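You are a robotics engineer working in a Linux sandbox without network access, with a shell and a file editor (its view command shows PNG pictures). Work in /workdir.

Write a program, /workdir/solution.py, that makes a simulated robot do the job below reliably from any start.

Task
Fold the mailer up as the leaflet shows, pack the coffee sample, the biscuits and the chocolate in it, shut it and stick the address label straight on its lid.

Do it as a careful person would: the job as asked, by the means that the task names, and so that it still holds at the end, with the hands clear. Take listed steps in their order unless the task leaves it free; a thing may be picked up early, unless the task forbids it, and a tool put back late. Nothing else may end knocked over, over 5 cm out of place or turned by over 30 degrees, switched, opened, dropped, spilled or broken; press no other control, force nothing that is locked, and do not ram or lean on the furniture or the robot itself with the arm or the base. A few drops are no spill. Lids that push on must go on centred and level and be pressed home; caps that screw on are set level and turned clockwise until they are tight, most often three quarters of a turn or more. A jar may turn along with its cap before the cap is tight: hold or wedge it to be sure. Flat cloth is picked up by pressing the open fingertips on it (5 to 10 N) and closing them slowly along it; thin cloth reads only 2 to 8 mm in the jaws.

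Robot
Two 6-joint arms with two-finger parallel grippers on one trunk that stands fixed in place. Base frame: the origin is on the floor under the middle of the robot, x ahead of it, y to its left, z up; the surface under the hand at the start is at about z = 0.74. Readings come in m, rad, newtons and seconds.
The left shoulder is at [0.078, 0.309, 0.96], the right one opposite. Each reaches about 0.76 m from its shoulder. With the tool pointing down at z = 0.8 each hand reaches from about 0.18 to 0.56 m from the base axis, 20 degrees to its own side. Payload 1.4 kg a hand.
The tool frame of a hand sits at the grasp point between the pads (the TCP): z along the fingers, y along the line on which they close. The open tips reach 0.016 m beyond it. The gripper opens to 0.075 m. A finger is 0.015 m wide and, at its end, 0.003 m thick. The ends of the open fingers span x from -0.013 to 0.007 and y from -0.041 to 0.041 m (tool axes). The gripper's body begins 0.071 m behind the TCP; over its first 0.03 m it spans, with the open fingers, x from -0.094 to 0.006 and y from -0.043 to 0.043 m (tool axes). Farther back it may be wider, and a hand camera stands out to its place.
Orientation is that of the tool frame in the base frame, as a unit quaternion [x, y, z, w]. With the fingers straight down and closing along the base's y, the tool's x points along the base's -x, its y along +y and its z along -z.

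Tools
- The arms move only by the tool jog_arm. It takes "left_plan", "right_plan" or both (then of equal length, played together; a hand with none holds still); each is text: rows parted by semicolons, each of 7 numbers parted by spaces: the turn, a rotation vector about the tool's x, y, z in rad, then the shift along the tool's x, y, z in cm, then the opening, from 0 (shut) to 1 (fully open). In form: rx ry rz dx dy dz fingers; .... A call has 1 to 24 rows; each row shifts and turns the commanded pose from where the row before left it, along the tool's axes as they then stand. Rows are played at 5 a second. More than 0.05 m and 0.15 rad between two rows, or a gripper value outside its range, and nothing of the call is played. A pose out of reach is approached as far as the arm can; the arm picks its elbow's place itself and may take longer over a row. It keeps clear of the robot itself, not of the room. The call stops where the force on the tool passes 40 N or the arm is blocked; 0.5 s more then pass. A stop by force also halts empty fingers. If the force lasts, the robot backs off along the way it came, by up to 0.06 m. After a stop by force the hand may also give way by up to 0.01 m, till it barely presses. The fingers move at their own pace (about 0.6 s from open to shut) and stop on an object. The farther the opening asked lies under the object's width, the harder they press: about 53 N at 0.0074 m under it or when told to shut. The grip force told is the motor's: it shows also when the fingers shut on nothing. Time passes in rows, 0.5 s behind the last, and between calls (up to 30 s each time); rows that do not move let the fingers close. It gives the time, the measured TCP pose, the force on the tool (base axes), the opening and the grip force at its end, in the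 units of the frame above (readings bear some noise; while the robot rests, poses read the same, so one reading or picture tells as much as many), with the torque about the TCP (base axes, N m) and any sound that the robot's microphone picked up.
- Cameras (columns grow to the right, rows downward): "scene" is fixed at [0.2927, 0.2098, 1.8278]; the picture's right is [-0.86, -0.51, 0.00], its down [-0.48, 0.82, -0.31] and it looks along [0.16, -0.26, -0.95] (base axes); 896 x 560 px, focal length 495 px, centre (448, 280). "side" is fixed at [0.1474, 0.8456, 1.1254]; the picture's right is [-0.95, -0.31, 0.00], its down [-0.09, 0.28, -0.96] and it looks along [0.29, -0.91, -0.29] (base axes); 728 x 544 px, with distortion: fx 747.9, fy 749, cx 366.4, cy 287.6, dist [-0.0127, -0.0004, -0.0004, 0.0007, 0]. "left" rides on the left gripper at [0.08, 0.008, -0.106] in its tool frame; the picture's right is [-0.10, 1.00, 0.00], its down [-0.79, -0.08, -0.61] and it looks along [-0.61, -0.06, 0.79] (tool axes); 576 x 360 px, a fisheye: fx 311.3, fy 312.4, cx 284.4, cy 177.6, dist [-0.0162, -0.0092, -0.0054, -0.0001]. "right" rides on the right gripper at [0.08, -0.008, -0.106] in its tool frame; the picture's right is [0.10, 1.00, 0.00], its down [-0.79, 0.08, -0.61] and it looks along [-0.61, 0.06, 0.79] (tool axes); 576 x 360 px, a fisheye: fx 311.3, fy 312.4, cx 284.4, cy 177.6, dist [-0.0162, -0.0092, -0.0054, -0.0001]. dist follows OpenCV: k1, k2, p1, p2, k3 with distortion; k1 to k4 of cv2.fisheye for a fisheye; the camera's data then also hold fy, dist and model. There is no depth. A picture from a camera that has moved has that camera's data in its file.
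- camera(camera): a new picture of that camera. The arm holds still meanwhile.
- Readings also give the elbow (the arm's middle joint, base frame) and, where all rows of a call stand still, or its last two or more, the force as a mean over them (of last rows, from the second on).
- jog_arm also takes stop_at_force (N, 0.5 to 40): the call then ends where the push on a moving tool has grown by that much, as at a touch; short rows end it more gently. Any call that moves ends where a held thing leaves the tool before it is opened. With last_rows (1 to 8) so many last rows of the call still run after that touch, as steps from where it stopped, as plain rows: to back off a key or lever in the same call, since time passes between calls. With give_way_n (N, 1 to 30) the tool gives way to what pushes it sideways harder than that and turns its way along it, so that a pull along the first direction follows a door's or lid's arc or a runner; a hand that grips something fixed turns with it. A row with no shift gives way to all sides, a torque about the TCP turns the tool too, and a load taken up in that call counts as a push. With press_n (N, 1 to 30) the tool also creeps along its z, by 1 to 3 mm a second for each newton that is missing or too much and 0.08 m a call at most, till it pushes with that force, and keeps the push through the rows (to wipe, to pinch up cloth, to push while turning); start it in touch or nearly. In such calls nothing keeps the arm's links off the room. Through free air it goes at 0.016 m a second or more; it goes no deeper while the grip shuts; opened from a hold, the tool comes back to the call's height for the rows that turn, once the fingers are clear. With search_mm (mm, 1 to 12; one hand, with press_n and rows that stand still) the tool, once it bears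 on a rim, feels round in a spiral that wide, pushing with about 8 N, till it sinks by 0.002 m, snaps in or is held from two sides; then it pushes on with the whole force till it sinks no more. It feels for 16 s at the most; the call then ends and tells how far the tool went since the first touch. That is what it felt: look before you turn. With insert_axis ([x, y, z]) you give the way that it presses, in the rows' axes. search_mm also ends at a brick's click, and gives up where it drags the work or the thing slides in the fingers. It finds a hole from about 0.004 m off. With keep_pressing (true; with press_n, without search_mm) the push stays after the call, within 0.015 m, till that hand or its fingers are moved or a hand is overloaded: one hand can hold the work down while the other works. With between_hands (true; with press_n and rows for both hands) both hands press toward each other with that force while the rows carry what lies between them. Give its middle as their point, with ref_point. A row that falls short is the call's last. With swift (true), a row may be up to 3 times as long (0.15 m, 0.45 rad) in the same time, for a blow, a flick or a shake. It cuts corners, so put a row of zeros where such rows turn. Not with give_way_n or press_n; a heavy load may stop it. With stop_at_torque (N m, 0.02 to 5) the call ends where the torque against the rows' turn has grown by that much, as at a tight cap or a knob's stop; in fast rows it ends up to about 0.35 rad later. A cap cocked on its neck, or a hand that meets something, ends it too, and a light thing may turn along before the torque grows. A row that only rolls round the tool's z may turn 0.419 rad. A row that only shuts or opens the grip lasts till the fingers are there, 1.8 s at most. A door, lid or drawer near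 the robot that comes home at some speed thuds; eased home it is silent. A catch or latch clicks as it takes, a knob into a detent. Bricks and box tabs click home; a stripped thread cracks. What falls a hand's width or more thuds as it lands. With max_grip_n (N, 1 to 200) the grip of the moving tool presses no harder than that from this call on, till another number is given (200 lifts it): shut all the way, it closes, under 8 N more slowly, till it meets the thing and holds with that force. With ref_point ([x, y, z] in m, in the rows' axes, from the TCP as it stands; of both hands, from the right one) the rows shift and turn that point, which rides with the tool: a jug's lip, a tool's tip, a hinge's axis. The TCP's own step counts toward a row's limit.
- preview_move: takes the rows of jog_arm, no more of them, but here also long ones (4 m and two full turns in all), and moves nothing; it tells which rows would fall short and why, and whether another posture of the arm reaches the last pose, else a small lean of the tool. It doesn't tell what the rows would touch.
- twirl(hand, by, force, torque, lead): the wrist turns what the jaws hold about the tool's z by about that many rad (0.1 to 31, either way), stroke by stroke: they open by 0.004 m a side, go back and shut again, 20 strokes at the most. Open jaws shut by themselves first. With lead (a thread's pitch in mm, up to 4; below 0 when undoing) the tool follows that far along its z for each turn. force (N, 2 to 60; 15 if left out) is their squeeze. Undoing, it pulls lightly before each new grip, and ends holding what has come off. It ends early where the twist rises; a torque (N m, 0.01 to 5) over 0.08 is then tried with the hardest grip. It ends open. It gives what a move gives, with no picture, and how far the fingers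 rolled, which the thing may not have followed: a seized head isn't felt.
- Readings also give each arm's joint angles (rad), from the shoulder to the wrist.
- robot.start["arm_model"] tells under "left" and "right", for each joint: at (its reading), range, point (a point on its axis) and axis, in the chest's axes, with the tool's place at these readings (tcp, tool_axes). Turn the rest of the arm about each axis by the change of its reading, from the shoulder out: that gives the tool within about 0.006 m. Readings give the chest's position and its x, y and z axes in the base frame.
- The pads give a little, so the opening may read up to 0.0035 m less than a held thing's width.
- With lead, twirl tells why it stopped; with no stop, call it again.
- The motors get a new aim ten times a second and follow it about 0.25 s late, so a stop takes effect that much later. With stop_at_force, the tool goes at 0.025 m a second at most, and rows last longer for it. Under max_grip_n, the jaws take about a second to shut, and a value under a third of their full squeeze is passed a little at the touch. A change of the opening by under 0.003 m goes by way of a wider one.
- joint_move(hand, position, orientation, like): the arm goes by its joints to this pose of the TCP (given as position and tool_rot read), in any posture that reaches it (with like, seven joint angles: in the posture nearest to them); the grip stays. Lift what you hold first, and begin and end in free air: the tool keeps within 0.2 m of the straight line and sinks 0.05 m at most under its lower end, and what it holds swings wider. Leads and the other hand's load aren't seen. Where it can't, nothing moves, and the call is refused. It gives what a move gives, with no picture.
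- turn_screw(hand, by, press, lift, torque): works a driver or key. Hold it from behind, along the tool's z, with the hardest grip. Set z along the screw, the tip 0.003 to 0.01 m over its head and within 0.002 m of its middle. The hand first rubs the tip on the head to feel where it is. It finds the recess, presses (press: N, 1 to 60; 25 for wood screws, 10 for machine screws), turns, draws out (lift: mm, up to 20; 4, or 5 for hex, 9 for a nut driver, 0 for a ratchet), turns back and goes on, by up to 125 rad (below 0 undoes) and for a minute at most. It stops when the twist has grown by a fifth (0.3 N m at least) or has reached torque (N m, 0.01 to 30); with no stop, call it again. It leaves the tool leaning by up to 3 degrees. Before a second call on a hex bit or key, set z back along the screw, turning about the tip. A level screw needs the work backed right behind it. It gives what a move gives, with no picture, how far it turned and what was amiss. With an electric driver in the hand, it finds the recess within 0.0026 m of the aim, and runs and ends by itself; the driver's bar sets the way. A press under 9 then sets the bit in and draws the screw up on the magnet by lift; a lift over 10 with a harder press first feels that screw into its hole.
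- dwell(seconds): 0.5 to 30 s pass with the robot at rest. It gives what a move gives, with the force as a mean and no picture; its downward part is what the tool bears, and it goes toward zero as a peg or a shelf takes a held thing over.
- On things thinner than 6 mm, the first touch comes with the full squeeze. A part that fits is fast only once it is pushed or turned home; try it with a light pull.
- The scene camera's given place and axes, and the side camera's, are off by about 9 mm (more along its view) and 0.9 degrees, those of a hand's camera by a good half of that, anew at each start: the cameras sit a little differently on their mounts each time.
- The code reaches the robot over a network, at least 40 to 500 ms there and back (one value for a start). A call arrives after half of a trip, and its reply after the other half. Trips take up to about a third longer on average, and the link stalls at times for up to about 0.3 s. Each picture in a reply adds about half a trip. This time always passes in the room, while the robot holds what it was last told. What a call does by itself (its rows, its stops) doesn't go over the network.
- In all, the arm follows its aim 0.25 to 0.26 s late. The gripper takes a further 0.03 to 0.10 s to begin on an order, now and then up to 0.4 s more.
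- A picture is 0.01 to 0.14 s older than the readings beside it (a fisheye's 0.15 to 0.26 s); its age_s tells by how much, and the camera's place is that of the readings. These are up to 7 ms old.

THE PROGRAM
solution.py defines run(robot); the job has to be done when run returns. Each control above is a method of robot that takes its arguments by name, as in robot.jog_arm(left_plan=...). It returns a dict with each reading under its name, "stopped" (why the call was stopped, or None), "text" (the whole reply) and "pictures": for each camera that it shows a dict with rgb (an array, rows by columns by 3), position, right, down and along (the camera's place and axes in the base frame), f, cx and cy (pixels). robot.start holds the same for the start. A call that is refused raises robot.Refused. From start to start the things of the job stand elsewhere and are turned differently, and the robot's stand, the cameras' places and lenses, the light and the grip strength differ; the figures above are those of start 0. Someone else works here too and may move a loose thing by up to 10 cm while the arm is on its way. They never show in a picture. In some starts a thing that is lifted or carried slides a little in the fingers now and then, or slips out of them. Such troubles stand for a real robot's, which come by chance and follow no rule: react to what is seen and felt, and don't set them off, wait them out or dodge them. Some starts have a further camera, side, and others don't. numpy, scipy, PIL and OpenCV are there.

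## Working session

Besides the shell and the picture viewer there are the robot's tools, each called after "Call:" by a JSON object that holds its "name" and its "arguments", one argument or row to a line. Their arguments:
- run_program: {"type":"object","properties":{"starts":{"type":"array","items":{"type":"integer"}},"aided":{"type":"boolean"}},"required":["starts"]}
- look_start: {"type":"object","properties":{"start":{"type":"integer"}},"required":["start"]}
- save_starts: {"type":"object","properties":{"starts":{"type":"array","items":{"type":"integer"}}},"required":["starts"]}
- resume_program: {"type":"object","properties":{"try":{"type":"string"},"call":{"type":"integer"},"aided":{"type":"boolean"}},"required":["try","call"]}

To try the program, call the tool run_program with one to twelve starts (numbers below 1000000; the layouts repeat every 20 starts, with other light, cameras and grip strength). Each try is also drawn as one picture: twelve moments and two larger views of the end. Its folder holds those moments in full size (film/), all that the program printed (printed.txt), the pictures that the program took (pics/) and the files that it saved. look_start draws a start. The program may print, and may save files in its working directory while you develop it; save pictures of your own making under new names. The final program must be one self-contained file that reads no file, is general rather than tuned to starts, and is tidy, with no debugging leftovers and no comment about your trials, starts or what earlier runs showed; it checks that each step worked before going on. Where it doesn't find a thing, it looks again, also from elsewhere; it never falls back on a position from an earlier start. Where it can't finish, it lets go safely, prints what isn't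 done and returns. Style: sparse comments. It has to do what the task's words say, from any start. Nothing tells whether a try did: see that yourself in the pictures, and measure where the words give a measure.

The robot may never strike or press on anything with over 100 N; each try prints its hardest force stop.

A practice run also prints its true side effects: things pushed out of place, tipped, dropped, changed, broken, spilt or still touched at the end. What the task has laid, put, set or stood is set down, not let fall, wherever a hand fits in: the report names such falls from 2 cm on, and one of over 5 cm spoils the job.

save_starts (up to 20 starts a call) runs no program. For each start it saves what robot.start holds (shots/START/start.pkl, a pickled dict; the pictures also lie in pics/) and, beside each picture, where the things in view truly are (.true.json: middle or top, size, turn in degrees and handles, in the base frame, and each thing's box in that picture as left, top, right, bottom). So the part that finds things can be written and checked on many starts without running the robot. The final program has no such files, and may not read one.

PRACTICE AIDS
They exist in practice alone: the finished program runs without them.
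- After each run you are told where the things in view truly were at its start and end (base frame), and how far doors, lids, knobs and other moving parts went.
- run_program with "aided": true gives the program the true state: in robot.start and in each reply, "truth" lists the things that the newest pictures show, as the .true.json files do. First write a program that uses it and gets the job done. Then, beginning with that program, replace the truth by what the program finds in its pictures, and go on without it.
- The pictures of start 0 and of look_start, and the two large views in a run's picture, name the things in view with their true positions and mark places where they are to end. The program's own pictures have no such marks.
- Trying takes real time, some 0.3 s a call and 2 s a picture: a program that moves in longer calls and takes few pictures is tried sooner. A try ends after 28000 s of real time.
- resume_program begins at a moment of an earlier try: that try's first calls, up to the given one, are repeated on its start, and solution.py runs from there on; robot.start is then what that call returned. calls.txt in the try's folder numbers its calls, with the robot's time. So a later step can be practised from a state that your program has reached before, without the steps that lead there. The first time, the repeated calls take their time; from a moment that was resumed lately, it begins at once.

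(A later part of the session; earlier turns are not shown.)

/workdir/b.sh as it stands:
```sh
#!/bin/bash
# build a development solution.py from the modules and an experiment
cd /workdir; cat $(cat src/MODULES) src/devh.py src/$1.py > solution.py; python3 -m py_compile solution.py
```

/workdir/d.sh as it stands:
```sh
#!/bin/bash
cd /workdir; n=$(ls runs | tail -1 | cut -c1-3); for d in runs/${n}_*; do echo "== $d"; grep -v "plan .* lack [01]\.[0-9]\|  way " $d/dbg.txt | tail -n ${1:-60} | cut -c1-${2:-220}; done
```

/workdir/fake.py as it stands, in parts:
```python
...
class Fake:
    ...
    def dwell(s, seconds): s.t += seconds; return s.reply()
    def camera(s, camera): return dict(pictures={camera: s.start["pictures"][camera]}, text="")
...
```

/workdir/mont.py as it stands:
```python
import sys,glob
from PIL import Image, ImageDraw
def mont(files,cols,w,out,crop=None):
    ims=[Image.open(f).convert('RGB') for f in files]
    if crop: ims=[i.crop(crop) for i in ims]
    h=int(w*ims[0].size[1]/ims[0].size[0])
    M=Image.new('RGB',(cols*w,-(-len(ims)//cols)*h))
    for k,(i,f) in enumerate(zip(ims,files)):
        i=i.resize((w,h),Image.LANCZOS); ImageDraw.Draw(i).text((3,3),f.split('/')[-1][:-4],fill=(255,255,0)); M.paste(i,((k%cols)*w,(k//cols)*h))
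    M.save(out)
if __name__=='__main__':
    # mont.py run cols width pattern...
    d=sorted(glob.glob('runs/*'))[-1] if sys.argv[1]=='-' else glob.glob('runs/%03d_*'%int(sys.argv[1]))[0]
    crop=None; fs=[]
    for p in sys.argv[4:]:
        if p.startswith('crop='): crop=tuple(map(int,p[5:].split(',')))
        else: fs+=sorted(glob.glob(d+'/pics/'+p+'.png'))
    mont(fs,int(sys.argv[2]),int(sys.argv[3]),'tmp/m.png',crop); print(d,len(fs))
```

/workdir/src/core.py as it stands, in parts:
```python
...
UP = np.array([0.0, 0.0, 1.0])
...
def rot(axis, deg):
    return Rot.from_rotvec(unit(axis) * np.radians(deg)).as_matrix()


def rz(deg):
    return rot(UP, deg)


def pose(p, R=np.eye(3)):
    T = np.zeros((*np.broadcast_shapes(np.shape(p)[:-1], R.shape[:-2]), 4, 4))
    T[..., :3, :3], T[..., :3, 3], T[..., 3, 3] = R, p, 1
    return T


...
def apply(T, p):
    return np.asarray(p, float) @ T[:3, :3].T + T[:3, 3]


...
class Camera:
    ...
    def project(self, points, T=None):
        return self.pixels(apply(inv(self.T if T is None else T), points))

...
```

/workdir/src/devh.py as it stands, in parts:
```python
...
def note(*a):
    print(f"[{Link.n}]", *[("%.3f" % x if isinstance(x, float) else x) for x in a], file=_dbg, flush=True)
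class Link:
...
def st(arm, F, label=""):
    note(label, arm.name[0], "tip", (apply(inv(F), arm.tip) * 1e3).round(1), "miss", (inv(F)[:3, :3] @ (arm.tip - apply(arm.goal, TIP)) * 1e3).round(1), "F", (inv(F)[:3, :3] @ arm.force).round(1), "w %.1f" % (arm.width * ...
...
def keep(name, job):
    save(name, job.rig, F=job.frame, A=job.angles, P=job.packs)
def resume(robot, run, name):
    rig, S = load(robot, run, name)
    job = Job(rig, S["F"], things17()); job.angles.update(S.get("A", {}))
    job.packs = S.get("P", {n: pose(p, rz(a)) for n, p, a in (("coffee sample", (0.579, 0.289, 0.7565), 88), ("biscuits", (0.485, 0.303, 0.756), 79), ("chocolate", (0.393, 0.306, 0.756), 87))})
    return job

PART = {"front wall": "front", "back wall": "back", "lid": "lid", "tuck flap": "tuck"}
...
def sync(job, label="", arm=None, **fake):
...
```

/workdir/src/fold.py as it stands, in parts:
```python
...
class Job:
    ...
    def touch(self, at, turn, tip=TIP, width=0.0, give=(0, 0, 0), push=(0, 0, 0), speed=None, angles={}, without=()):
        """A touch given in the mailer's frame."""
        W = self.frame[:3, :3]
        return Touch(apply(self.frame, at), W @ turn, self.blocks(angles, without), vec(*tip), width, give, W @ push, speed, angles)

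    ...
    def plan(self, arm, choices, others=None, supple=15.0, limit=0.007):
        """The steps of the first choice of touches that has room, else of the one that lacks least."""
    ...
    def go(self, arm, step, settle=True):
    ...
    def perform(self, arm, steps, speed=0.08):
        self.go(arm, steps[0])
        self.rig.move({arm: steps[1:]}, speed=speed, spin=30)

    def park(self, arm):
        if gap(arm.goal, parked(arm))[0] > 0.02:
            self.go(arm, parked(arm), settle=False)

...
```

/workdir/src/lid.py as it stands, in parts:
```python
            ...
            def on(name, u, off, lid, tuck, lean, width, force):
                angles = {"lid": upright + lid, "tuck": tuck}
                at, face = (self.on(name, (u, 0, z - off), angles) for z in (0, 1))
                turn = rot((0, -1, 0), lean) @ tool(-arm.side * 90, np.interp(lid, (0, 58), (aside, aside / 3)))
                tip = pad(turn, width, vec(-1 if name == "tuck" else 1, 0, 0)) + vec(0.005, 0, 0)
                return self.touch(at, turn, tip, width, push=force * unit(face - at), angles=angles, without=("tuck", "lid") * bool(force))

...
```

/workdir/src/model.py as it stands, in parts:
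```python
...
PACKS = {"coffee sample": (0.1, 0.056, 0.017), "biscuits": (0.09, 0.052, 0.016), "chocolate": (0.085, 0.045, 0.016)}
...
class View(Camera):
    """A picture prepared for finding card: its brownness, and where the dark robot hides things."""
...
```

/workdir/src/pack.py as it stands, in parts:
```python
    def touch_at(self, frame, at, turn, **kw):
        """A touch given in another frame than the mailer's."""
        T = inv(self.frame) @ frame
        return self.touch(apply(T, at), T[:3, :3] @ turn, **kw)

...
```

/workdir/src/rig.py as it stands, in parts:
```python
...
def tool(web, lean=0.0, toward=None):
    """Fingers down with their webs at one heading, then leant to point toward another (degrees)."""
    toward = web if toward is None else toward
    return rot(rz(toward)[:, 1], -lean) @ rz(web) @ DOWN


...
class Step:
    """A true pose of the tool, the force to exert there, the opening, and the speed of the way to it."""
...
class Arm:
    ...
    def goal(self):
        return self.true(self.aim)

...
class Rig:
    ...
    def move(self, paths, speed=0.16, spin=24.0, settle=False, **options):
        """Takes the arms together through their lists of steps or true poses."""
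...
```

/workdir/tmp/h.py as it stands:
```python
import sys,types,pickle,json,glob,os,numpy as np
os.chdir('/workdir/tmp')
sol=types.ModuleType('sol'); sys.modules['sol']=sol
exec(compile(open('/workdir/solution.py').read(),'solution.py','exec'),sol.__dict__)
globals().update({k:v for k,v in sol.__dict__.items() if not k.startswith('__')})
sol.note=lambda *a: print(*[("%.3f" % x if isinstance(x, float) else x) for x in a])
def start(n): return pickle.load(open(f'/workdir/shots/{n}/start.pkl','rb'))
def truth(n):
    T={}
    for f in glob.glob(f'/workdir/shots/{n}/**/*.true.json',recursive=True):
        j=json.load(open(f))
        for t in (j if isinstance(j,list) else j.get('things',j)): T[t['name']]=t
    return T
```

```bash
cd /workdir && cat > src/x2.py <<'EOF'
def lb(rig,label,cams=('left','side')):
    t=None
    for c in cams:
        rig.robot.camera(camera=c); t=Link.truth.get('address label',t)
    m=Link.truth.get('mailer',{})
    note(label, t and (t['centre'],t['yaw']+90,t['tilt'],t['foot_top_z'],t['size']), m.get('centre'), m.get('yaw'))
def main(robot):
    job=resume(robot,'072_start17','laid'); rig=job.rig
    L,R=rig.left,rig.right
    target=job.frame@pose(job.on('lid',(187,0,-1.5)),rot((0,1,0),180-job.angles['back']-job.angles['lid']))
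    def press(lean,toward):
        return [job.touch_at(target,(0.026,0,z),tool(toward,lean),give=(10,15,25),without=('lid',)*(z<0.01)) for z in (0.05,0.006,0)]
    up,near,down=job.plan(L,[press(20,-60),press(30,-75)])
    job.go(L,up); lb(rig,'above')
    rig.move({L:[near,Step(down.pose,-5*UP,speed=0.01)]},speed=0.05); lb(rig,'pressed'); st(L,target)
    rig.move({R:Step(R.goal@pose((0,0,0)),width=0.008)}); lb(rig,'opened',('right','side'))
    for k in range(3):
        rig.move({R:R.goal@pose((0,0,-0.012))},speed=0.02); lb(rig,'back',('right','side'))
    rig.move({R:R.goal@pose((0,0,-0.02))},speed=0.05)
    job.park(R)
    rig.move({L:[down,up]}); lb(rig,'free')
    keep('stuck',job)
    def wipe(u):
        return [job.touch_at(target,(u,v,z),tool(0,12),give=(0,0,0),push=-f*UP,without=('lid',)) for v,z,f in ((-0.02,0.01,0),(-0.02,0,4),(0.033,0,4),(-0.033,0,4),(-0.033,0.01,0))]
    steps=job.plan(L,[sum((wipe(u) for u in (0.02,0.005,-0.01,-0.025,-0.036,0.035)),[])])
    job.go(L,Step(pose(0.03*UP)@steps[0].pose))
    for k in range(6):
        rig.move({L:steps[5*k:5*k+5]},speed=0.04); lb(rig,'wiped',('left',))
    job.park(L); sync(job,'end',L)
    keep('wiped',job)
EOF
./b.sh x2 && python3 fake.py
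```

```text
  plan left lack 0.0  choice 0
above None None None
pressed None None None
 l tip [26.  0. -0.] miss [0. 0. 0.] F [0. 0. 0.] w 0.0
opened None None None
back None None None
back None None None
back None None None
   way 4 21
free None None None
  plan left lack 0.0  choice 0
wiped None None None
wiped None None None
wiped None None None
wiped None None None
wiped None None None
wiped None None None
robot time 61 s, cpu 4 s
```

Call:
{"name": "resume_program", "arguments": {
  "try": "072_start17",
  "call": 890,
  "aided": true
}}

```text
start 17: the program ran to its end; ended at 1212 s after 77 calls; force stops 0; side effects: none; picture: runs/073_start17/film.png
truly, at the start (base frame, m): mailer middle [0.341, -0.033, 0.741], turned -101.0 degrees; coffee sample middle [0.593, 0.288, 0.756], turned 88.0 degrees; mailer inside top [0.345, -0.034, 0.743], turned -101.0 degrees; biscuits middle [0.499, 0.302, 0.756], turned 79.0 degrees; chocolate middle [0.407, 0.305, 0.756], turned 87.0 degrees; address label middle [0.436, -0.362, 0.815], turned -101.0 degrees; mailer right outer wall middle [0.317, -0.16, 0.741], turned to -0.0 degrees (shut 90.0, open 0.0); mailer right wall top middle [0.309, -0.198, 0.741], turned to 0.0 degrees (shut 90.0, open 0.0); mailer right front ear middle [0.228, -0.13, 0.741], turned to -0.0 degrees (shut 90.0, open 0.0); mailer right back ear middle [0.41, -0.165, 0.741], turned to 0.0 degrees (shut 90.0, open 0.0); mailer front wall middle [0.249, -0.015, 0.741], turned to 0.0 degrees (shut 90.0, open 0.0); mailer back wall middle [0.434, -0.051, 0.741], turned to -0.0 degrees (shut 90.0, open 0.0); mailer right inner wall middle [0.302, -0.235, 0.741], turned to 0.0 degrees (shut 90.0, open 0.0); mailer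 right lid wing middle [0.504, -0.176, 0.741], turned to 0.0 degrees (shut 90.0, open 0.0); mailer left outer wall middle [0.366, 0.093, 0.741], turned to -0.0 degrees (shut 90.0, open 0.0); mailer lid middle [0.525, -0.069, 0.741], turned to -0.0 degrees (shut 90.0, open 0.0)
truly, at the end (base frame, m): mailer middle [0.358, -0.022, 0.741], turned -88.0 degrees; address label middle [0.363, -0.022, 0.811], turned -99.0 degrees; label feeder middle [0.476, -0.37, 0.777], turned -101.0 degrees; gift goods board middle [0.499, 0.298, 0.744], turned 84.0 degrees; mailer right wall top middle [0.361, -0.112, 0.813], turned to 80.6 degrees (shut 90.0, open 0.0); green t-shirt middle [0.503, 0.583, 0.784]; mailer right front ear middle [0.325, -0.113, 0.778], turned to 89.5 degrees (shut 90.0, open 0.0); mailer right outer wall middle [0.361, -0.116, 0.777], turned to 89.6 degrees (shut 90.0, open 0.0); mailer right inner wall middle [0.361, -0.108, 0.779], turned to 98.7 degrees (shut 90.0, open 0.0); mailer left wall top middle [0.355, 0.068, 0.813], turned to 80.4 degrees (shut 90.0, open 0.0); mailer left front ear middle [0.319, 0.067, 0.778], turned to 89.5 degrees (shut 90.0, open 0.0); mailer left outer wall middle [0.355, 0.071, 0.777], turned to 89.6 degrees (shut 90.0, open 0.0); mailer left inner wall middle [0.355, 0.064, 0.779], turned to 99.0 degrees (shut 90.0, open 0.0); mailer left back ear middle [0.392, 0.069, 0.779], turned to 89.8 degrees (shut 90.0, open 0.0); mailer lid middle [0.368, -0.022, 0.81], turned to 99.1 degrees (shut 90.0, open 0.0); mailer front wall middle [0.296, -0.024, 0.777], turned to 84.5 degrees (shut 90.0, open 0.0)
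truly, parts that move: mailer right outer wall turns from 90 (shut) to 0 (open) degrees: -0 at the start, -0 to 89.6 on the way, 89.6 at the end; mailer right wall top turns from 90 (shut) to 0 (open) degrees: 0 at the start, 0 to 80.6 on the way, 80.6 at the end; mailer right front ear turns from 90 (shut) to 0 (open) degrees: -0 at the start, -0 to 89.5 on the way, 89.5 at the end; mailer right back ear turns from 90 (shut) to 0 (open) degrees: 0 at the start, 0 to 89.6 on the way, 89.6 at the end; mailer front wall turns from 90 (shut) to 0 (open) degrees: 0 at the start, 0 to 84.5 on the way, 84.5 at the end; mailer back wall turns from 90 (shut) to 0 (open) degrees: -0 at the start, -0 to 83.4 on the way, 83.2 at the end; mailer right inner wall turns from 90 (shut) to 0 (open) degrees: 0 at the start, 0 to 98.7 on the way, 98.7 at the end; mailer right lid wing turns from 90 (shut) to 0 (open) degrees: 0 at the start, 0 to 102.8 on the way, 102.6 at the end
```

```bash
cd /workdir; ./d.sh 40 300; python3 mont.py - 3 460 '*left'; cp tmp/m.png tmp/m1.png;  python3 mont.py - 4 345 '*side' crop=250,200,520,400
```

```text
== runs/073_start17
[902] above ([0.362, -0.043, 0.82], -9.0, 6, [0.81, 0.831], [0.06, 0.085, 0.0]) [0.354, -0.043, 0.741] -88.000
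[906] pressed ([0.362, -0.044, 0.82], -9.0, 5, [0.81, 0.83], [0.06, 0.085, 0.0]) [0.354, -0.044, 0.741] -88.000
[906]  l tip [24.7  2.4  3.9] miss [-1.3  2.4  3.9] F [ 2.1 -1.6 11.6] w 0.0
[910] opened ([0.36, -0.044, 0.818], -8.0, 2, [0.81, 0.825], [0.06, 0.085, 0.0]) [0.354, -0.044, 0.741] -87.000
[914] back ([0.36, -0.044, 0.816], -8.0, 2, [0.81, 0.821], [0.06, 0.085, 0.0]) [0.354, -0.044, 0.741] -87.000
[918] back ([0.359, -0.043, 0.811], -8.0, 2, [0.809, 0.813], [0.06, 0.085, 0.0]) [0.354, -0.044, 0.741] -87.000
[922] back ([0.359, -0.043, 0.811], -8.0, 2, [0.809, 0.813], [0.06, 0.085, 0.0]) [0.354, -0.044, 0.741] -87.000
[932] free ([0.359, -0.044, 0.811], -8.0, 2, [0.809, 0.813], [0.06, 0.085, 0.0]) [0.354, -0.044, 0.741] -87.000
[932] CHECKPOINT stuck
[945] wiped ([0.362, -0.044, 0.811], -8.0, 2, [0.809, 0.813], [0.06, 0.085, 0.0]) [0.357, -0.044, 0.741] -87.000
[948] wiped ([0.362, -0.041, 0.811], -8.0, 2, [0.809, 0.813], [0.06, 0.085, 0.0]) [0.356, -0.041, 0.741] -87.000
[951] wiped ([0.362, -0.037, 0.811], -9.0, 2, [0.809, 0.813], [0.06, 0.085, 0.0]) [0.357, -0.037, 0.741] -88.000
[954] wiped ([0.361, -0.032, 0.811], -9.0, 2, [0.809, 0.813], [0.06, 0.085, 0.0]) [0.355, -0.033, 0.741] -88.000
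[957] wiped ([0.357, -0.026, 0.811], -10.0, 2, [0.809, 0.813], [0.06, 0.085, 0.0]) [0.351, -0.027, 0.741] -89.000
[962] wiped ([0.363, -0.022, 0.811], -9.0, 2, [0.809, 0.813], [0.06, 0.085, 0.0]) [0.358, -0.022, 0.741] -88.000
[967] end [0.358, -0.022, 0.741] 2.000 0 Lbackear=90 Lfrontear=90 Linner=99 Louter=90 Ltop=80 Lwing=103 lid=99 Rfrontear=90 Rinner=99 Router=90 Rtop=81 Rwing=103
[967] CHECKPOINT wiped
runs/073_start17 10
runs/073_start17 9
```

View /workdir/tmp/m1.png

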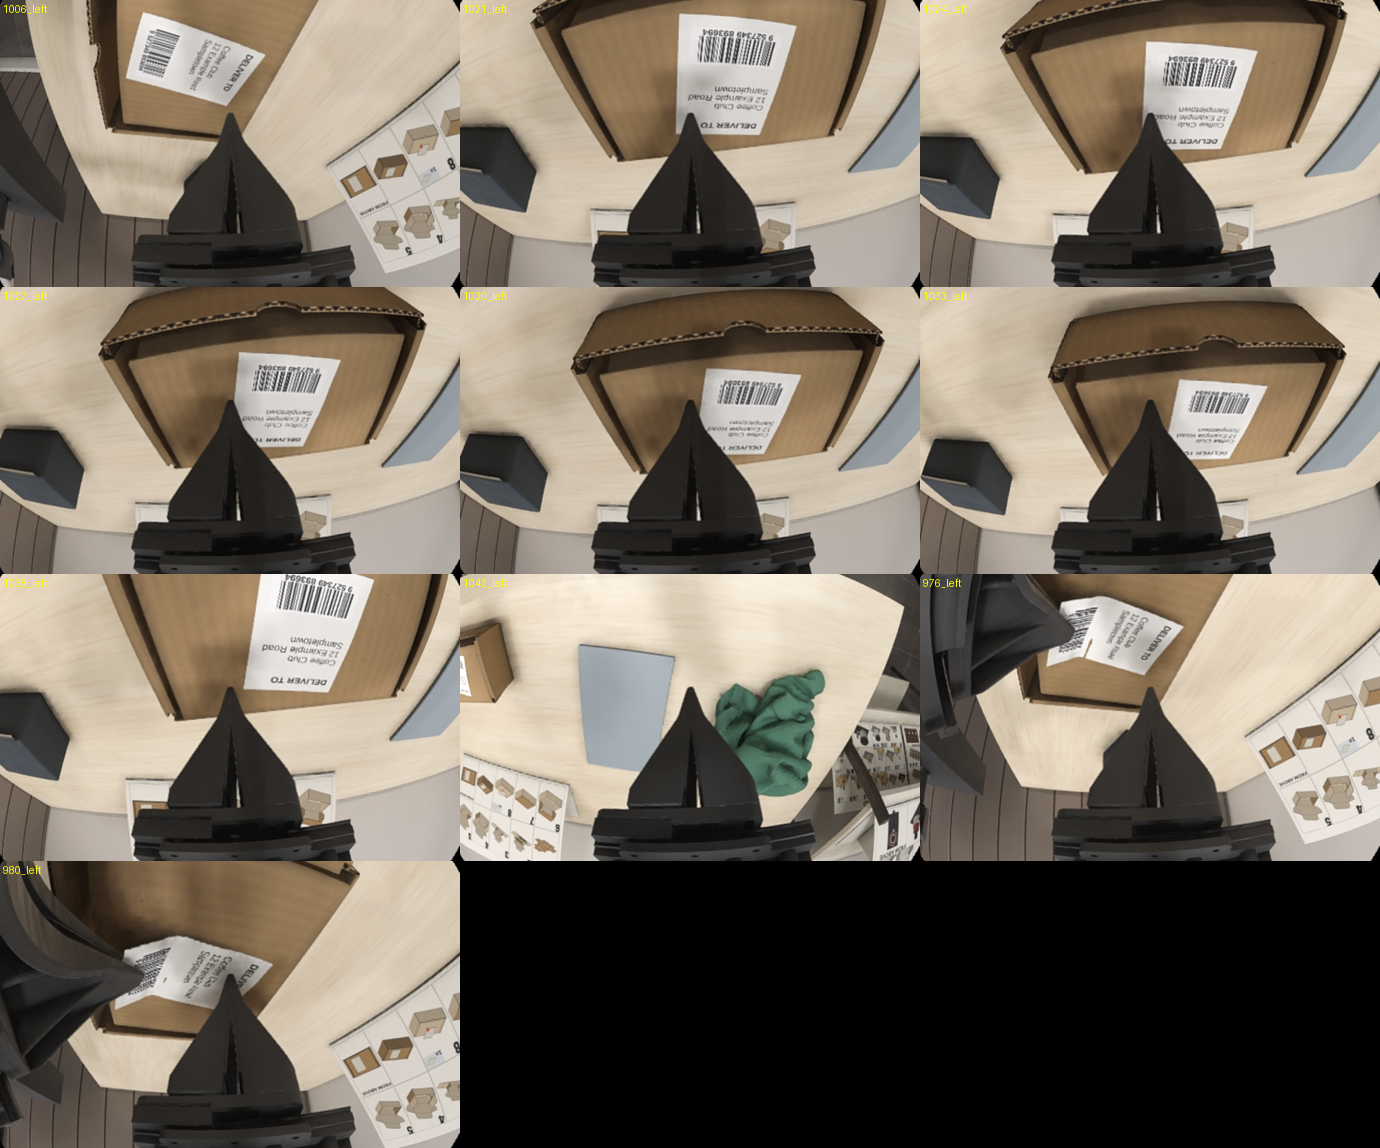

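View /workdir/runs/073_start17/film.png

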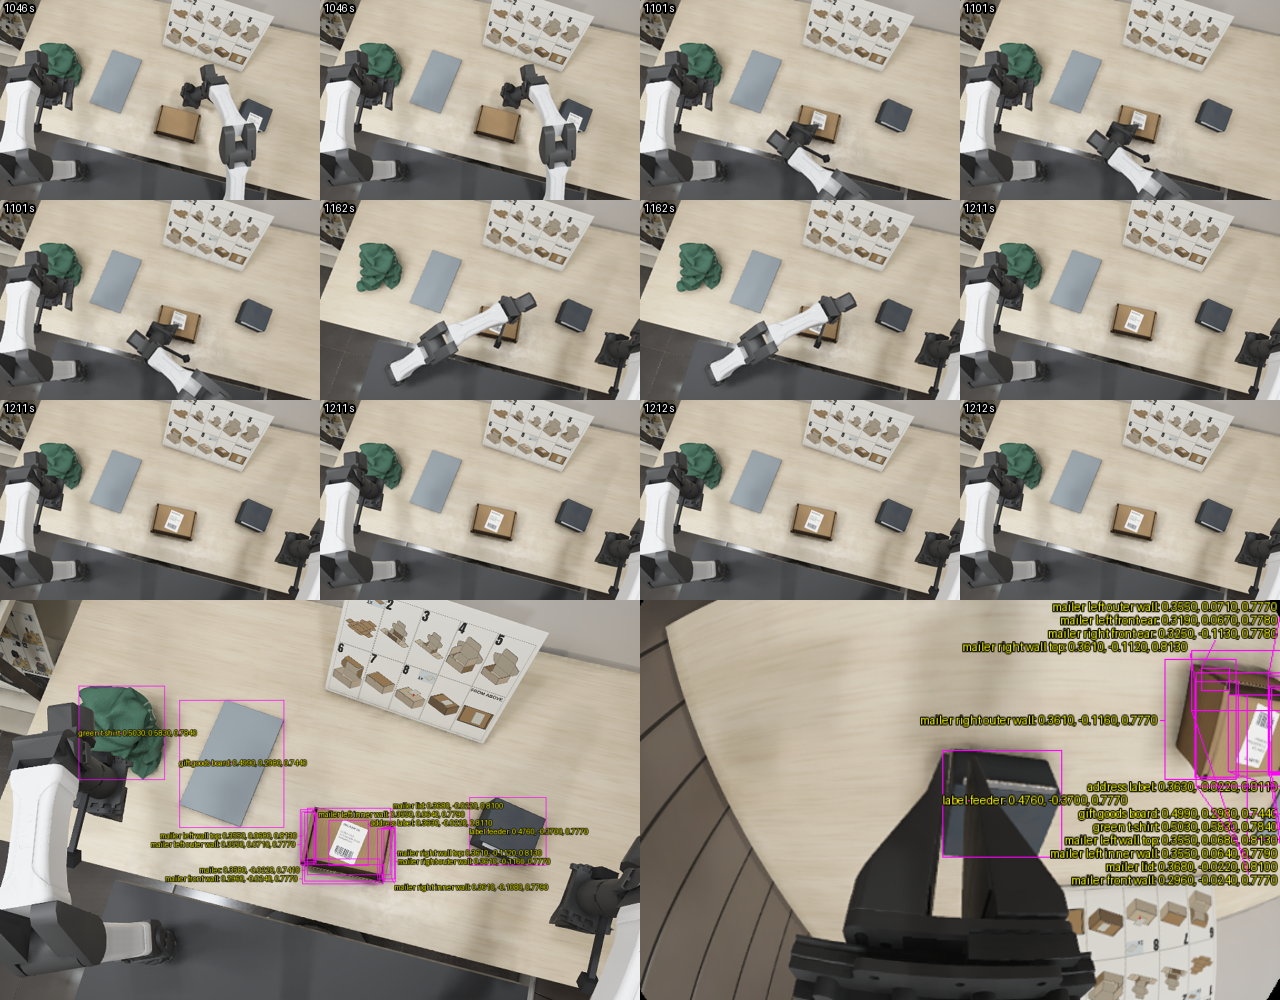

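```bash
cd /workdir && cat > src/x2.py <<'EOF'
def ang(rig,label):
    A={}
    for c in ('scene','left','right','side'):
        rig.robot.camera(camera=c); A.update({PART.get(n[7:], n): t["now"] for n, t in Link.truth.items() if "now" in t})
    note(label, {k:A.get(k) for k in ('front','back','lid','tuck','left top','left inner','left wing')}, rig.heard.count('click'))
def main(robot):
    job=resume(robot,'073_start17','wiped'); rig=job.rig
    L,R=rig.left,rig.right
    rig.heard=''
    def back(aside,lean):
        turn = rot((0, 1, 0), lean) @ tool(90, aside)
        return [job.touch(job.on("back", (115 + up, 0, -off),{'back':a}), turn, without=("back","lid") * (off < 9), give=(0, 10, 15),push=(-f,0,0))
                    for up, off,a,f in ((25, 25,83,0), (0, 12,83,0), (0, 4,83,0),(0,2,91,4),(0,2,93,8))]
    def front(aside,lean):
        turn = rot((0, 1, 0), -lean) @ tool(-90, aside)
        return [job.touch(job.on("front", (-115 - up, 0, -off),{'front':a}), turn, without=("front","lid","tuck") * (off < 9), give=(0, 10, 15),push=(f,0,0))
                    for up, off,a,f in ((25, 25,84,0), (0, 12,84,0), (0, 4,84,0),(0,2,91,4),(0,2,93,8))]
    b=job.plan(R,(back(a,l) for l in (20,12) for a in (40,48,30)))
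    f=job.plan(L,(front(a,l) for l in (20,12,30) for a in (30,40,20)),b)
    job.perform(R,b[:3],0.04); job.perform(L,f[:3],0.04); ang(rig,'touch')
    rig.move({R:b[3],L:f[3]},speed=0.01); ang(rig,'4N')
    rig.move({R:b[4],L:f[4]},speed=0.01); rig.robot.dwell(seconds=5); ang(rig,'8N')
    rig.move({R:b[2::-1],L:f[2::-1]},speed=0.02); ang(rig,'free')
    rig.robot.dwell(seconds=20); ang(rig,'later')
EOF
./b.sh x2 && python3 fake.py
```

```text
  plan right lack 0.0  choice 0
  plan left lack 0.0  choice 0
   way 3 0
touch {'front': None, 'back': None, 'lid': None, 'tuck': None, 'left top': None, 'left inner': None, 'left wing': None} 0
4N {'front': None, 'back': None, 'lid': None, 'tuck': None, 'left top': None, 'left inner': None, 'left wing': None} 0
8N {'front': None, 'back': None, 'lid': None, 'tuck': None, 'left top': None, 'left inner': None, 'left wing': None} 0
free {'front': None, 'back': None, 'lid': None, 'tuck': None, 'left top': None, 'left inner': None, 'left wing': None} 0
later {'front': None, 'back': None, 'lid': None, 'tuck': None, 'left top': None, 'left inner': None, 'left wing': None} 0
robot time 42 s, cpu 2 s
```

Call:
{"name": "resume_program", "arguments": {
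  "try": "073_start17",
  "call": 967,
  "aided": true
}}

```text
start 17: the program ran to its end; ended at 1276 s after 48 calls; force stops 0; side effects: none; picture: runs/074_start17/film.png
truly, at the start (base frame, m): mailer middle [0.341, -0.033, 0.741], turned -101.0 degrees; coffee sample middle [0.593, 0.288, 0.756], turned 88.0 degrees; mailer inside top [0.345, -0.034, 0.743], turned -101.0 degrees; biscuits middle [0.499, 0.302, 0.756], turned 79.0 degrees; chocolate middle [0.407, 0.305, 0.756], turned 87.0 degrees; address label middle [0.436, -0.362, 0.815], turned -101.0 degrees; mailer right outer wall middle [0.317, -0.16, 0.741], turned to -0.0 degrees (shut 90.0, open 0.0); mailer right wall top middle [0.309, -0.198, 0.741], turned to 0.0 degrees (shut 90.0, open 0.0); mailer right front ear middle [0.228, -0.13, 0.741], turned to -0.0 degrees (shut 90.0, open 0.0); mailer right back ear middle [0.41, -0.165, 0.741], turned to 0.0 degrees (shut 90.0, open 0.0); mailer front wall middle [0.249, -0.015, 0.741], turned to 0.0 degrees (shut 90.0, open 0.0); mailer back wall middle [0.434, -0.051, 0.741], turned to -0.0 degrees (shut 90.0, open 0.0); mailer right inner wall middle [0.302, -0.235, 0.741], turned to 0.0 degrees (shut 90.0, open 0.0); mailer right lid wing middle [0.504, -0.176, 0.741], turned to 0.0 degrees (shut 90.0, open 0.0); mailer left outer wall middle [0.366, 0.093, 0.741], turned to -0.0 degrees (shut 90.0, open 0.0); mailer lid middle [0.525, -0.069, 0.741], turned to -0.0 degrees (shut 90.0, open 0.0)
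truly, at the end (base frame, m): mailer middle [0.354, -0.01, 0.741], turned -92.0 degrees; address label middle [0.351, -0.01, 0.812], turned -103.0 degrees; mailer back wall middle [0.413, -0.012, 0.777], turned to 89.4 degrees (shut 90.0, open 0.0); mailer front wall middle [0.295, -0.008, 0.777], turned to 91.1 degrees (shut 90.0, open 0.0); mailer tuck flap middle [0.298, -0.008, 0.776], turned to 86.8 degrees (shut 90.0, open 0.0); mailer lid middle [0.356, -0.01, 0.81], turned to 92.8 degrees (shut 90.0, open 0.0); mailer right back ear middle [0.383, -0.101, 0.776], turned to 89.5 degrees (shut 90.0, open 0.0); mailer right lid wing middle [0.354, -0.086, 0.784], turned to 102.5 degrees (shut 90.0, open 0.0); mailer right wall top middle [0.35, -0.1, 0.813], turned to 80.6 degrees (shut 90.0, open 0.0); mailer right inner wall middle [0.351, -0.096, 0.779], turned to 98.7 degrees (shut 90.0, open 0.0); mailer left front ear middle [0.325, 0.081, 0.775], turned to 89.5 degrees (shut 90.0, open 0.0); mailer right outer wall middle [0.35, -0.103, 0.777], turned to 89.7 degrees (shut 90.0, open 0.0); mailer left lid wing middle [0.36, 0.066, 0.785], turned to 102.8 degrees (shut 90.0, open 0.0); mailer left wall top middle [0.357, 0.08, 0.813], turned to 80.4 degrees (shut 90.0, open 0.0); mailer left inner wall middle [0.357, 0.076, 0.779], turned to 99.0 degrees (shut 90.0, open 0.0); mailer left outer wall middle [0.357, 0.083, 0.777], turned to 89.7 degrees (shut 90.0, open 0.0)
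truly, parts that move: mailer right outer wall turns from 90 (shut) to 0 (open) degrees: -0 at the start, -0 to 89.7 on the way, 89.7 at the end; mailer right wall top turns from 90 (shut) to 0 (open) degrees: 0 at the start, 0 to 80.6 on the way, 80.6 at the end; mailer right front ear turns from 90 (shut) to 0 (open) degrees: -0 at the start, -0 to 89.5 on the way, 89.5 at the end; mailer right back ear turns from 90 (shut) to 0 (open) degrees: 0 at the start, 0 to 89.9 on the way, 89.5 at the end; mailer front wall turns from 90 (shut) to 0 (open) degrees: 0 at the start, 0 to 91.1 on the way, 91.1 at the end; mailer back wall turns from 90 (shut) to 0 (open) degrees: -0 at the start, -0 to 89.4 on the way, 89.4 at the end; mailer right inner wall turns from 90 (shut) to 0 (open) degrees: 0 at the start, 0 to 98.7 on the way, 98.7 at the end; mailer right lid wing turns from 90 (shut) to 0 (open) degrees: 0 at the start, 0 to 102.7 on the way, 102.5 at the end
```

```bash
cd /workdir; ./d.sh 40 300
```

```text
== runs/074_start17
[991] touch {'front': 84.5, 'back': 83.3, 'lid': 99.0, 'tuck': 79.7, 'left top': 80.4, 'left inner': 99.0, 'left wing': 102.8} 0
[997] 4N {'front': 91.1, 'back': 83.4, 'lid': 98.9, 'tuck': 80.1, 'left top': 80.4, 'left inner': 99.0, 'left wing': 102.8} 0
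[1004] 8N {'front': 91.1, 'back': 89.4, 'lid': 92.8, 'tuck': 86.8, 'left top': 80.4, 'left inner': 99.0, 'left wing': 102.8} 0
[1010] free {'front': 91.1, 'back': 89.4, 'lid': 92.8, 'tuck': 86.8, 'left top': 80.4, 'left inner': 99.0, 'left wing': 102.8} 0
[1015] later {'front': 91.1, 'back': 89.4, 'lid': 92.8, 'tuck': 86.8, 'left top': 80.4, 'left inner': 99.0, 'left wing': 102.8} 0
```

```bash
cd /workdir && ls shots/0 shots/0/pics; python3 - <<'EOF'
import mont,glob
mont.mont([glob.glob(f'shots/{n}/pics/*scene.png')[0] for n in (0,3,5,8,14,18)],2,700,'tmp/m.png')
EOF
cat > tmp/l.py <<'EOF'
from h import *
for n in range(20):
    T=truth(n); f=lambda k:(("%.3f %6.3f %4d"%(*T[k]['centre'][:2],T[k].get('yaw',0)+90)) if k in T else '       -        ')
    print("%2d"%n,'M',f('mailer'),'| B',f('gift goods board'),'| L',f('address label'),'|',' '.join("%s %.2f,%.2f,%d"%(k[:3],*T[k]['centre'][:2],T[k]['yaw']) for k in PACKS if k in T), [k for k in T if not k.startswith('mailer') and k not in (*PACKS,'address label','label feeder','gift goods board','green t-shirt')])
EOF
cd tmp && python3 l.py
```

```text
shots/0:
pics
start.pkl

shots/0/pics:
000_left.json
000_left.png
000_left.true.json
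000_right.json
000_right.png
000_right.true.json
000_scene.json
000_scene.png
000_scene.true.json
000_side.json
000_side.png
000_side.true.json
 0 M 0.339 -0.143   -5 | B        -         | L 0.425 -0.490  -14 | cof 0.57,0.11,2 bis 0.58,0.21,-7 cho 0.58,0.30,1 []
 1 M 0.300 -0.044   12 | B        -         | L 0.402 -0.361  -13 | cof 0.29,0.32,-79 bis 0.38,0.33,-88 cho 0.47,0.35,-80 []
 2 M 0.310 -0.223  -26 | B        -         | L 0.403 -0.541   25 | cof 0.42,0.21,-101 bis 0.51,0.18,-110 cho 0.60,0.17,-102 []
 3 M 0.389 -0.060   21 | B        -         | L 0.471 -0.403   30 | cof 0.57,0.36,107 bis 0.48,0.34,98 cho 0.39,0.32,106 []
 4 M 0.418 -0.133    5 | B        -         | L 0.516 -0.450    8 | cof 0.41,0.26,-80 bis 0.50,0.27,-89 cho 0.59,0.28,-81 []
 5 M 0.358 -0.097   35 | B        -         | L 0.428 -0.431   -9 | cof 0.62,0.32,92 bis 0.52,0.32,83 cho 0.43,0.32,91 []
 6 M 0.300 -0.075  -33 | B        -         | L 0.381 -0.434    7 | cof 0.52,0.31,-99 bis 0.61,0.29,-108 cho 0.71,0.27,-100 []
 7 M 0.322 -0.022  -24 | B        -         | L 0.384 -0.337   28 | cof 0.49,0.39,-88 bis 0.58,0.38,-97 cho 0.68,0.39,-89 []
 8 M 0.344 -0.008  -19 | B 0.421  0.369   -4 | L 0.430 -0.347   -5 | cof 0.33,0.38,-90 bis 0.42,0.36,-99 cho 0.51,0.36,-91 []
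 9 M 0.292 -0.099   27 | B        -         | L 0.453 -0.426  -36 | cof 0.61,0.28,85 bis 0.52,0.30,76 cho 0.43,0.30,84 []
10 M 0.414 -0.094    6 | B        -         | L 0.471 -0.459    5 | cof 0.62,0.30,85 bis 0.52,0.32,76 cho 0.43,0.33,84 []
11 M 0.346 -0.016   17 | B        -         | L 0.420 -0.340   28 | cof 0.52,0.39,-93 bis 0.61,0.38,-102 cho 0.71,0.37,-94 []
12 M 0.440 -0.053    4 | B        -         | L 0.558 -0.413  -33 | cof 0.41,0.31,-105 bis 0.49,0.28,-114 cho 0.58,0.26,-106 []
13 M 0.343 -0.146   26 | B        -         | L 0.461 -0.471    3 | cof 0.65,0.21,88 bis 0.56,0.23,79 cho 0.47,0.23,87 []
14 M 0.398 -0.143    9 | B        -         | L 0.495 -0.467   13 | cof 0.58,0.14,4 bis 0.58,0.23,-5 cho 0.57,0.33,3 []
15 M 0.329 -0.136    6 | B        -         | L 0.425 -0.427  -22 | cof 0.44,0.28,-78 bis 0.53,0.29,-87 cho 0.62,0.30,-79 []
16 M 0.439 -0.052   21 | B        -         | L 0.488 -0.376   -4 | cof 0.44,0.30,-91 bis 0.53,0.29,-100 cho 0.62,0.29,-92 []
17 M 0.341 -0.033  -11 | B        -         | L 0.436 -0.362  -11 | cof 0.59,0.29,88 bis 0.50,0.30,79 cho 0.41,0.30,87 []
18 M 0.405 -0.130  -21 | B        -         | L 0.475 -0.491  -17 | cof 0.74,0.20,79 bis 0.65,0.23,70 cho 0.55,0.24,78 []
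19 M 0.437  0.015   25 | B 0.527  0.377   10 | L 0.506 -0.313  -14 | cof 0.43,0.36,-76 bis 0.53,0.37,-85 cho 0.62,0.40,-77 []
```

View /workdir/tmp/m.png

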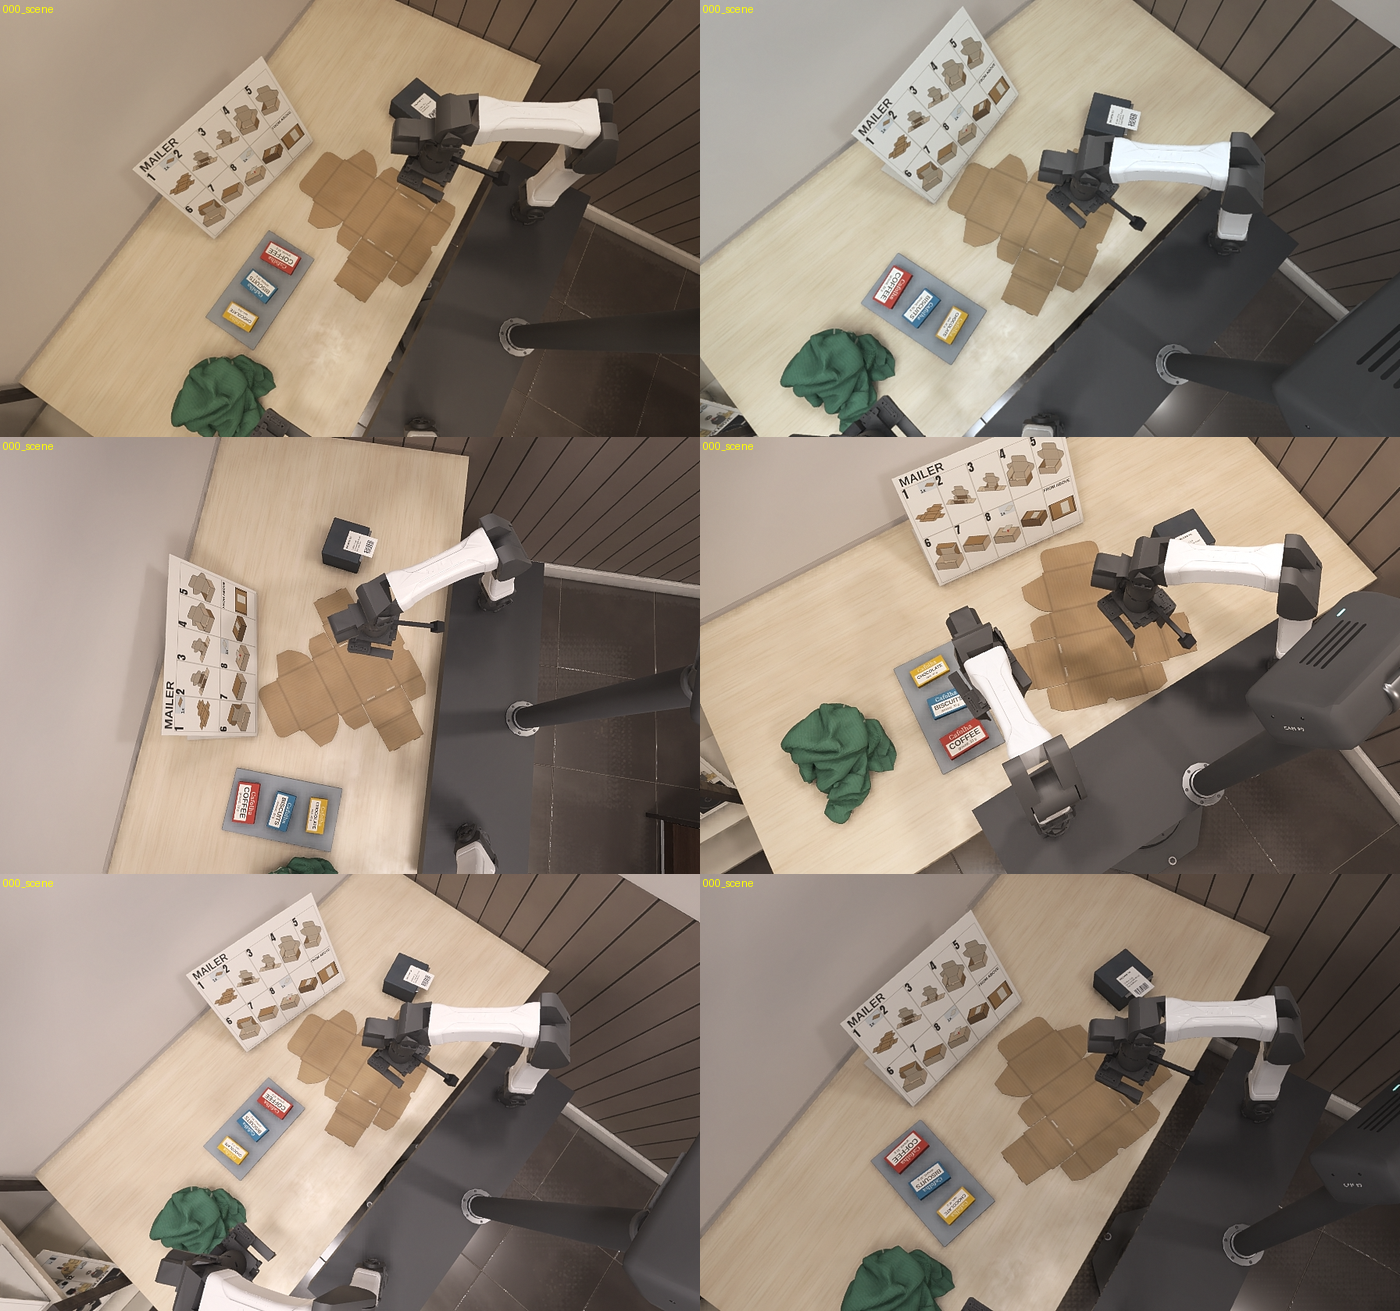

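```bash
cd /workdir && ls runs/*/ck_cal.pkl | tr '\n' ' '; cat > tmp/l.py <<'EOF'
from h import *
def col(v,pts):
    px=v.project(np.array(pts)).round().astype(int); px=px[(px>0).all(1)&(px<v.rgb.shape[1::-1]).all(1)]
    c=v.rgb[px[:,1],px[:,0]].astype(float)+4
    return np.c_[np.log(c[:,0]/c[:,1]),np.log(c[:,1]/c[:,2]),np.log(c.mean(1))]
g=np.stack(np.meshgrid(np.linspace(-.5,.5,15),np.linspace(-.5,.5,15),[0]),-1).reshape(-1,3)
for n in range(0,20,2):
    S=start(n); T=truth(n); v=View(S['pictures']['scene'])
    wood=np.median(col(v,g*(.5,1.1,0)+(.45,0,.74)),0); s="%2d wood %s"%(n,wood.round(2))
    for k in PACKS:
        t=T[k]; c=col(v,apply(pose(t['centre'],rz(t['yaw'])),g*PACKS[k]))-wood
        sat=np.hypot(c[:,0],c[:,1]); c=c[sat>np.percentile(sat,75)]
        s+=" %s %s"%(k[:3],np.median(c,0).round(2))
    t=T['mailer']; s+=" card %s"%(np.median(col(v,g*(.1,.1,0)+t['centre']),0)-wood).round(2)
    a,b=T['biscuits']['centre'],T['chocolate']['centre']; s+=" board %s"%(np.median(col(v,g*.015+(np.array(a)+b)/2),0)-wood).round(2)
    t=T['address label']; c=col(v,g*.05+t['centre'])-wood; s+=" lab %s"%np.median(c[c[:,2]>np.percentile(c[:,2],70)],0).round(2)
    print(s)
EOF
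cd tmp && python3 l.py
```

```text
runs/007_start17/ck_cal.pkl  0 wood [0.14 0.22 4.99] cof [ 0.72  0.01 -0.43] bis [-0.47 -0.34 -0.41] cho [ 0.12  0.7  -0.06] card [ 0.12  0.16 -0.2 ] board [-0.09 -0.16 -0.16] lab [-0.07 -0.13  0.32]
 2 wood [0.07 0.12 5.05] cof [ 0.63 -0.05 -0.57] bis [-0.43 -0.34 -0.52] cho [ 0.13  0.52 -0.14] card [ 0.1   0.13 -0.16] board [-0.12 -0.17 -0.26] lab [-0.06 -0.13  0.2 ]
 4 wood [0.11 0.16 5.08] cof [ 0.68 -0.04 -0.63] bis [-0.41 -0.32 -0.48] cho [ 0.12  0.54 -0.13] card [ 0.1   0.12 -0.33] board [-0.1  -0.16 -0.21] lab [-0.06 -0.11  0.21]
 6 wood [0.1  0.19 5.  ] cof [ 0.26 -0.07 -0.4 ] bis [-0.28 -0.26 -0.41] cho [ 0.09  0.35 -0.2 ] card [ 0.11  0.15 -0.3 ] board [-0.42 -0.3  -0.34] lab [-0.07 -0.15  0.37]
 8 wood [0.11 0.15 5.26] cof [ 0.71  0.   -0.64] bis [-0.44 -0.31 -0.5 ] cho [ 0.12  0.76 -0.22] card [ 0.13  0.18 -0.43] board [-0.09 -0.13 -0.28] lab [-0.1  -0.14  0.29]
10 wood [0.08 0.16 5.18] cof [ 0.77  0.02 -0.49] bis [-0.53 -0.34 -0.4 ] cho [ 0.13  0.72 -0.22] card [ 0.1   0.15 -0.26] board [-0.1  -0.14 -0.21] lab [-0.06 -0.11  0.21]
12 wood [0.07 0.14 5.24] cof [ 0.72  0.01 -0.53] bis [-0.56 -0.33 -0.45] cho [ 0.1   0.61 -0.18] card [ 0.1   0.14 -0.21] board [-0.1  -0.14 -0.33] lab [-0.07 -0.11  0.31]
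14 wood [0.1  0.11 5.29] cof [ 0.62  0.   -0.51] bis [-0.44 -0.29 -0.43] cho [ 0.1   0.58 -0.17] card [ 0.09  0.14 -0.29] board [-0.09 -0.13 -0.22] lab [-0.05 -0.09  0.22]
16 wood [0.1  0.16 5.14] cof [ 0.68 -0.02 -0.48] bis [-0.51 -0.35 -0.38] cho [ 0.12  0.57 -0.11] card [ 0.11  0.13 -0.19] board [-0.1  -0.16 -0.23] lab [-0.06 -0.13  0.27]
18 wood [0.11 0.14 4.96] cof [ 0.71 -0.02 -0.49] bis [-0.57 -0.37 -0.46] cho [ 0.11  0.62 -0.04] card [ 0.11  0.14 -0.21] board [-0.11 -0.17 -0.23] lab [-0.06 -0.11  0.28]
```

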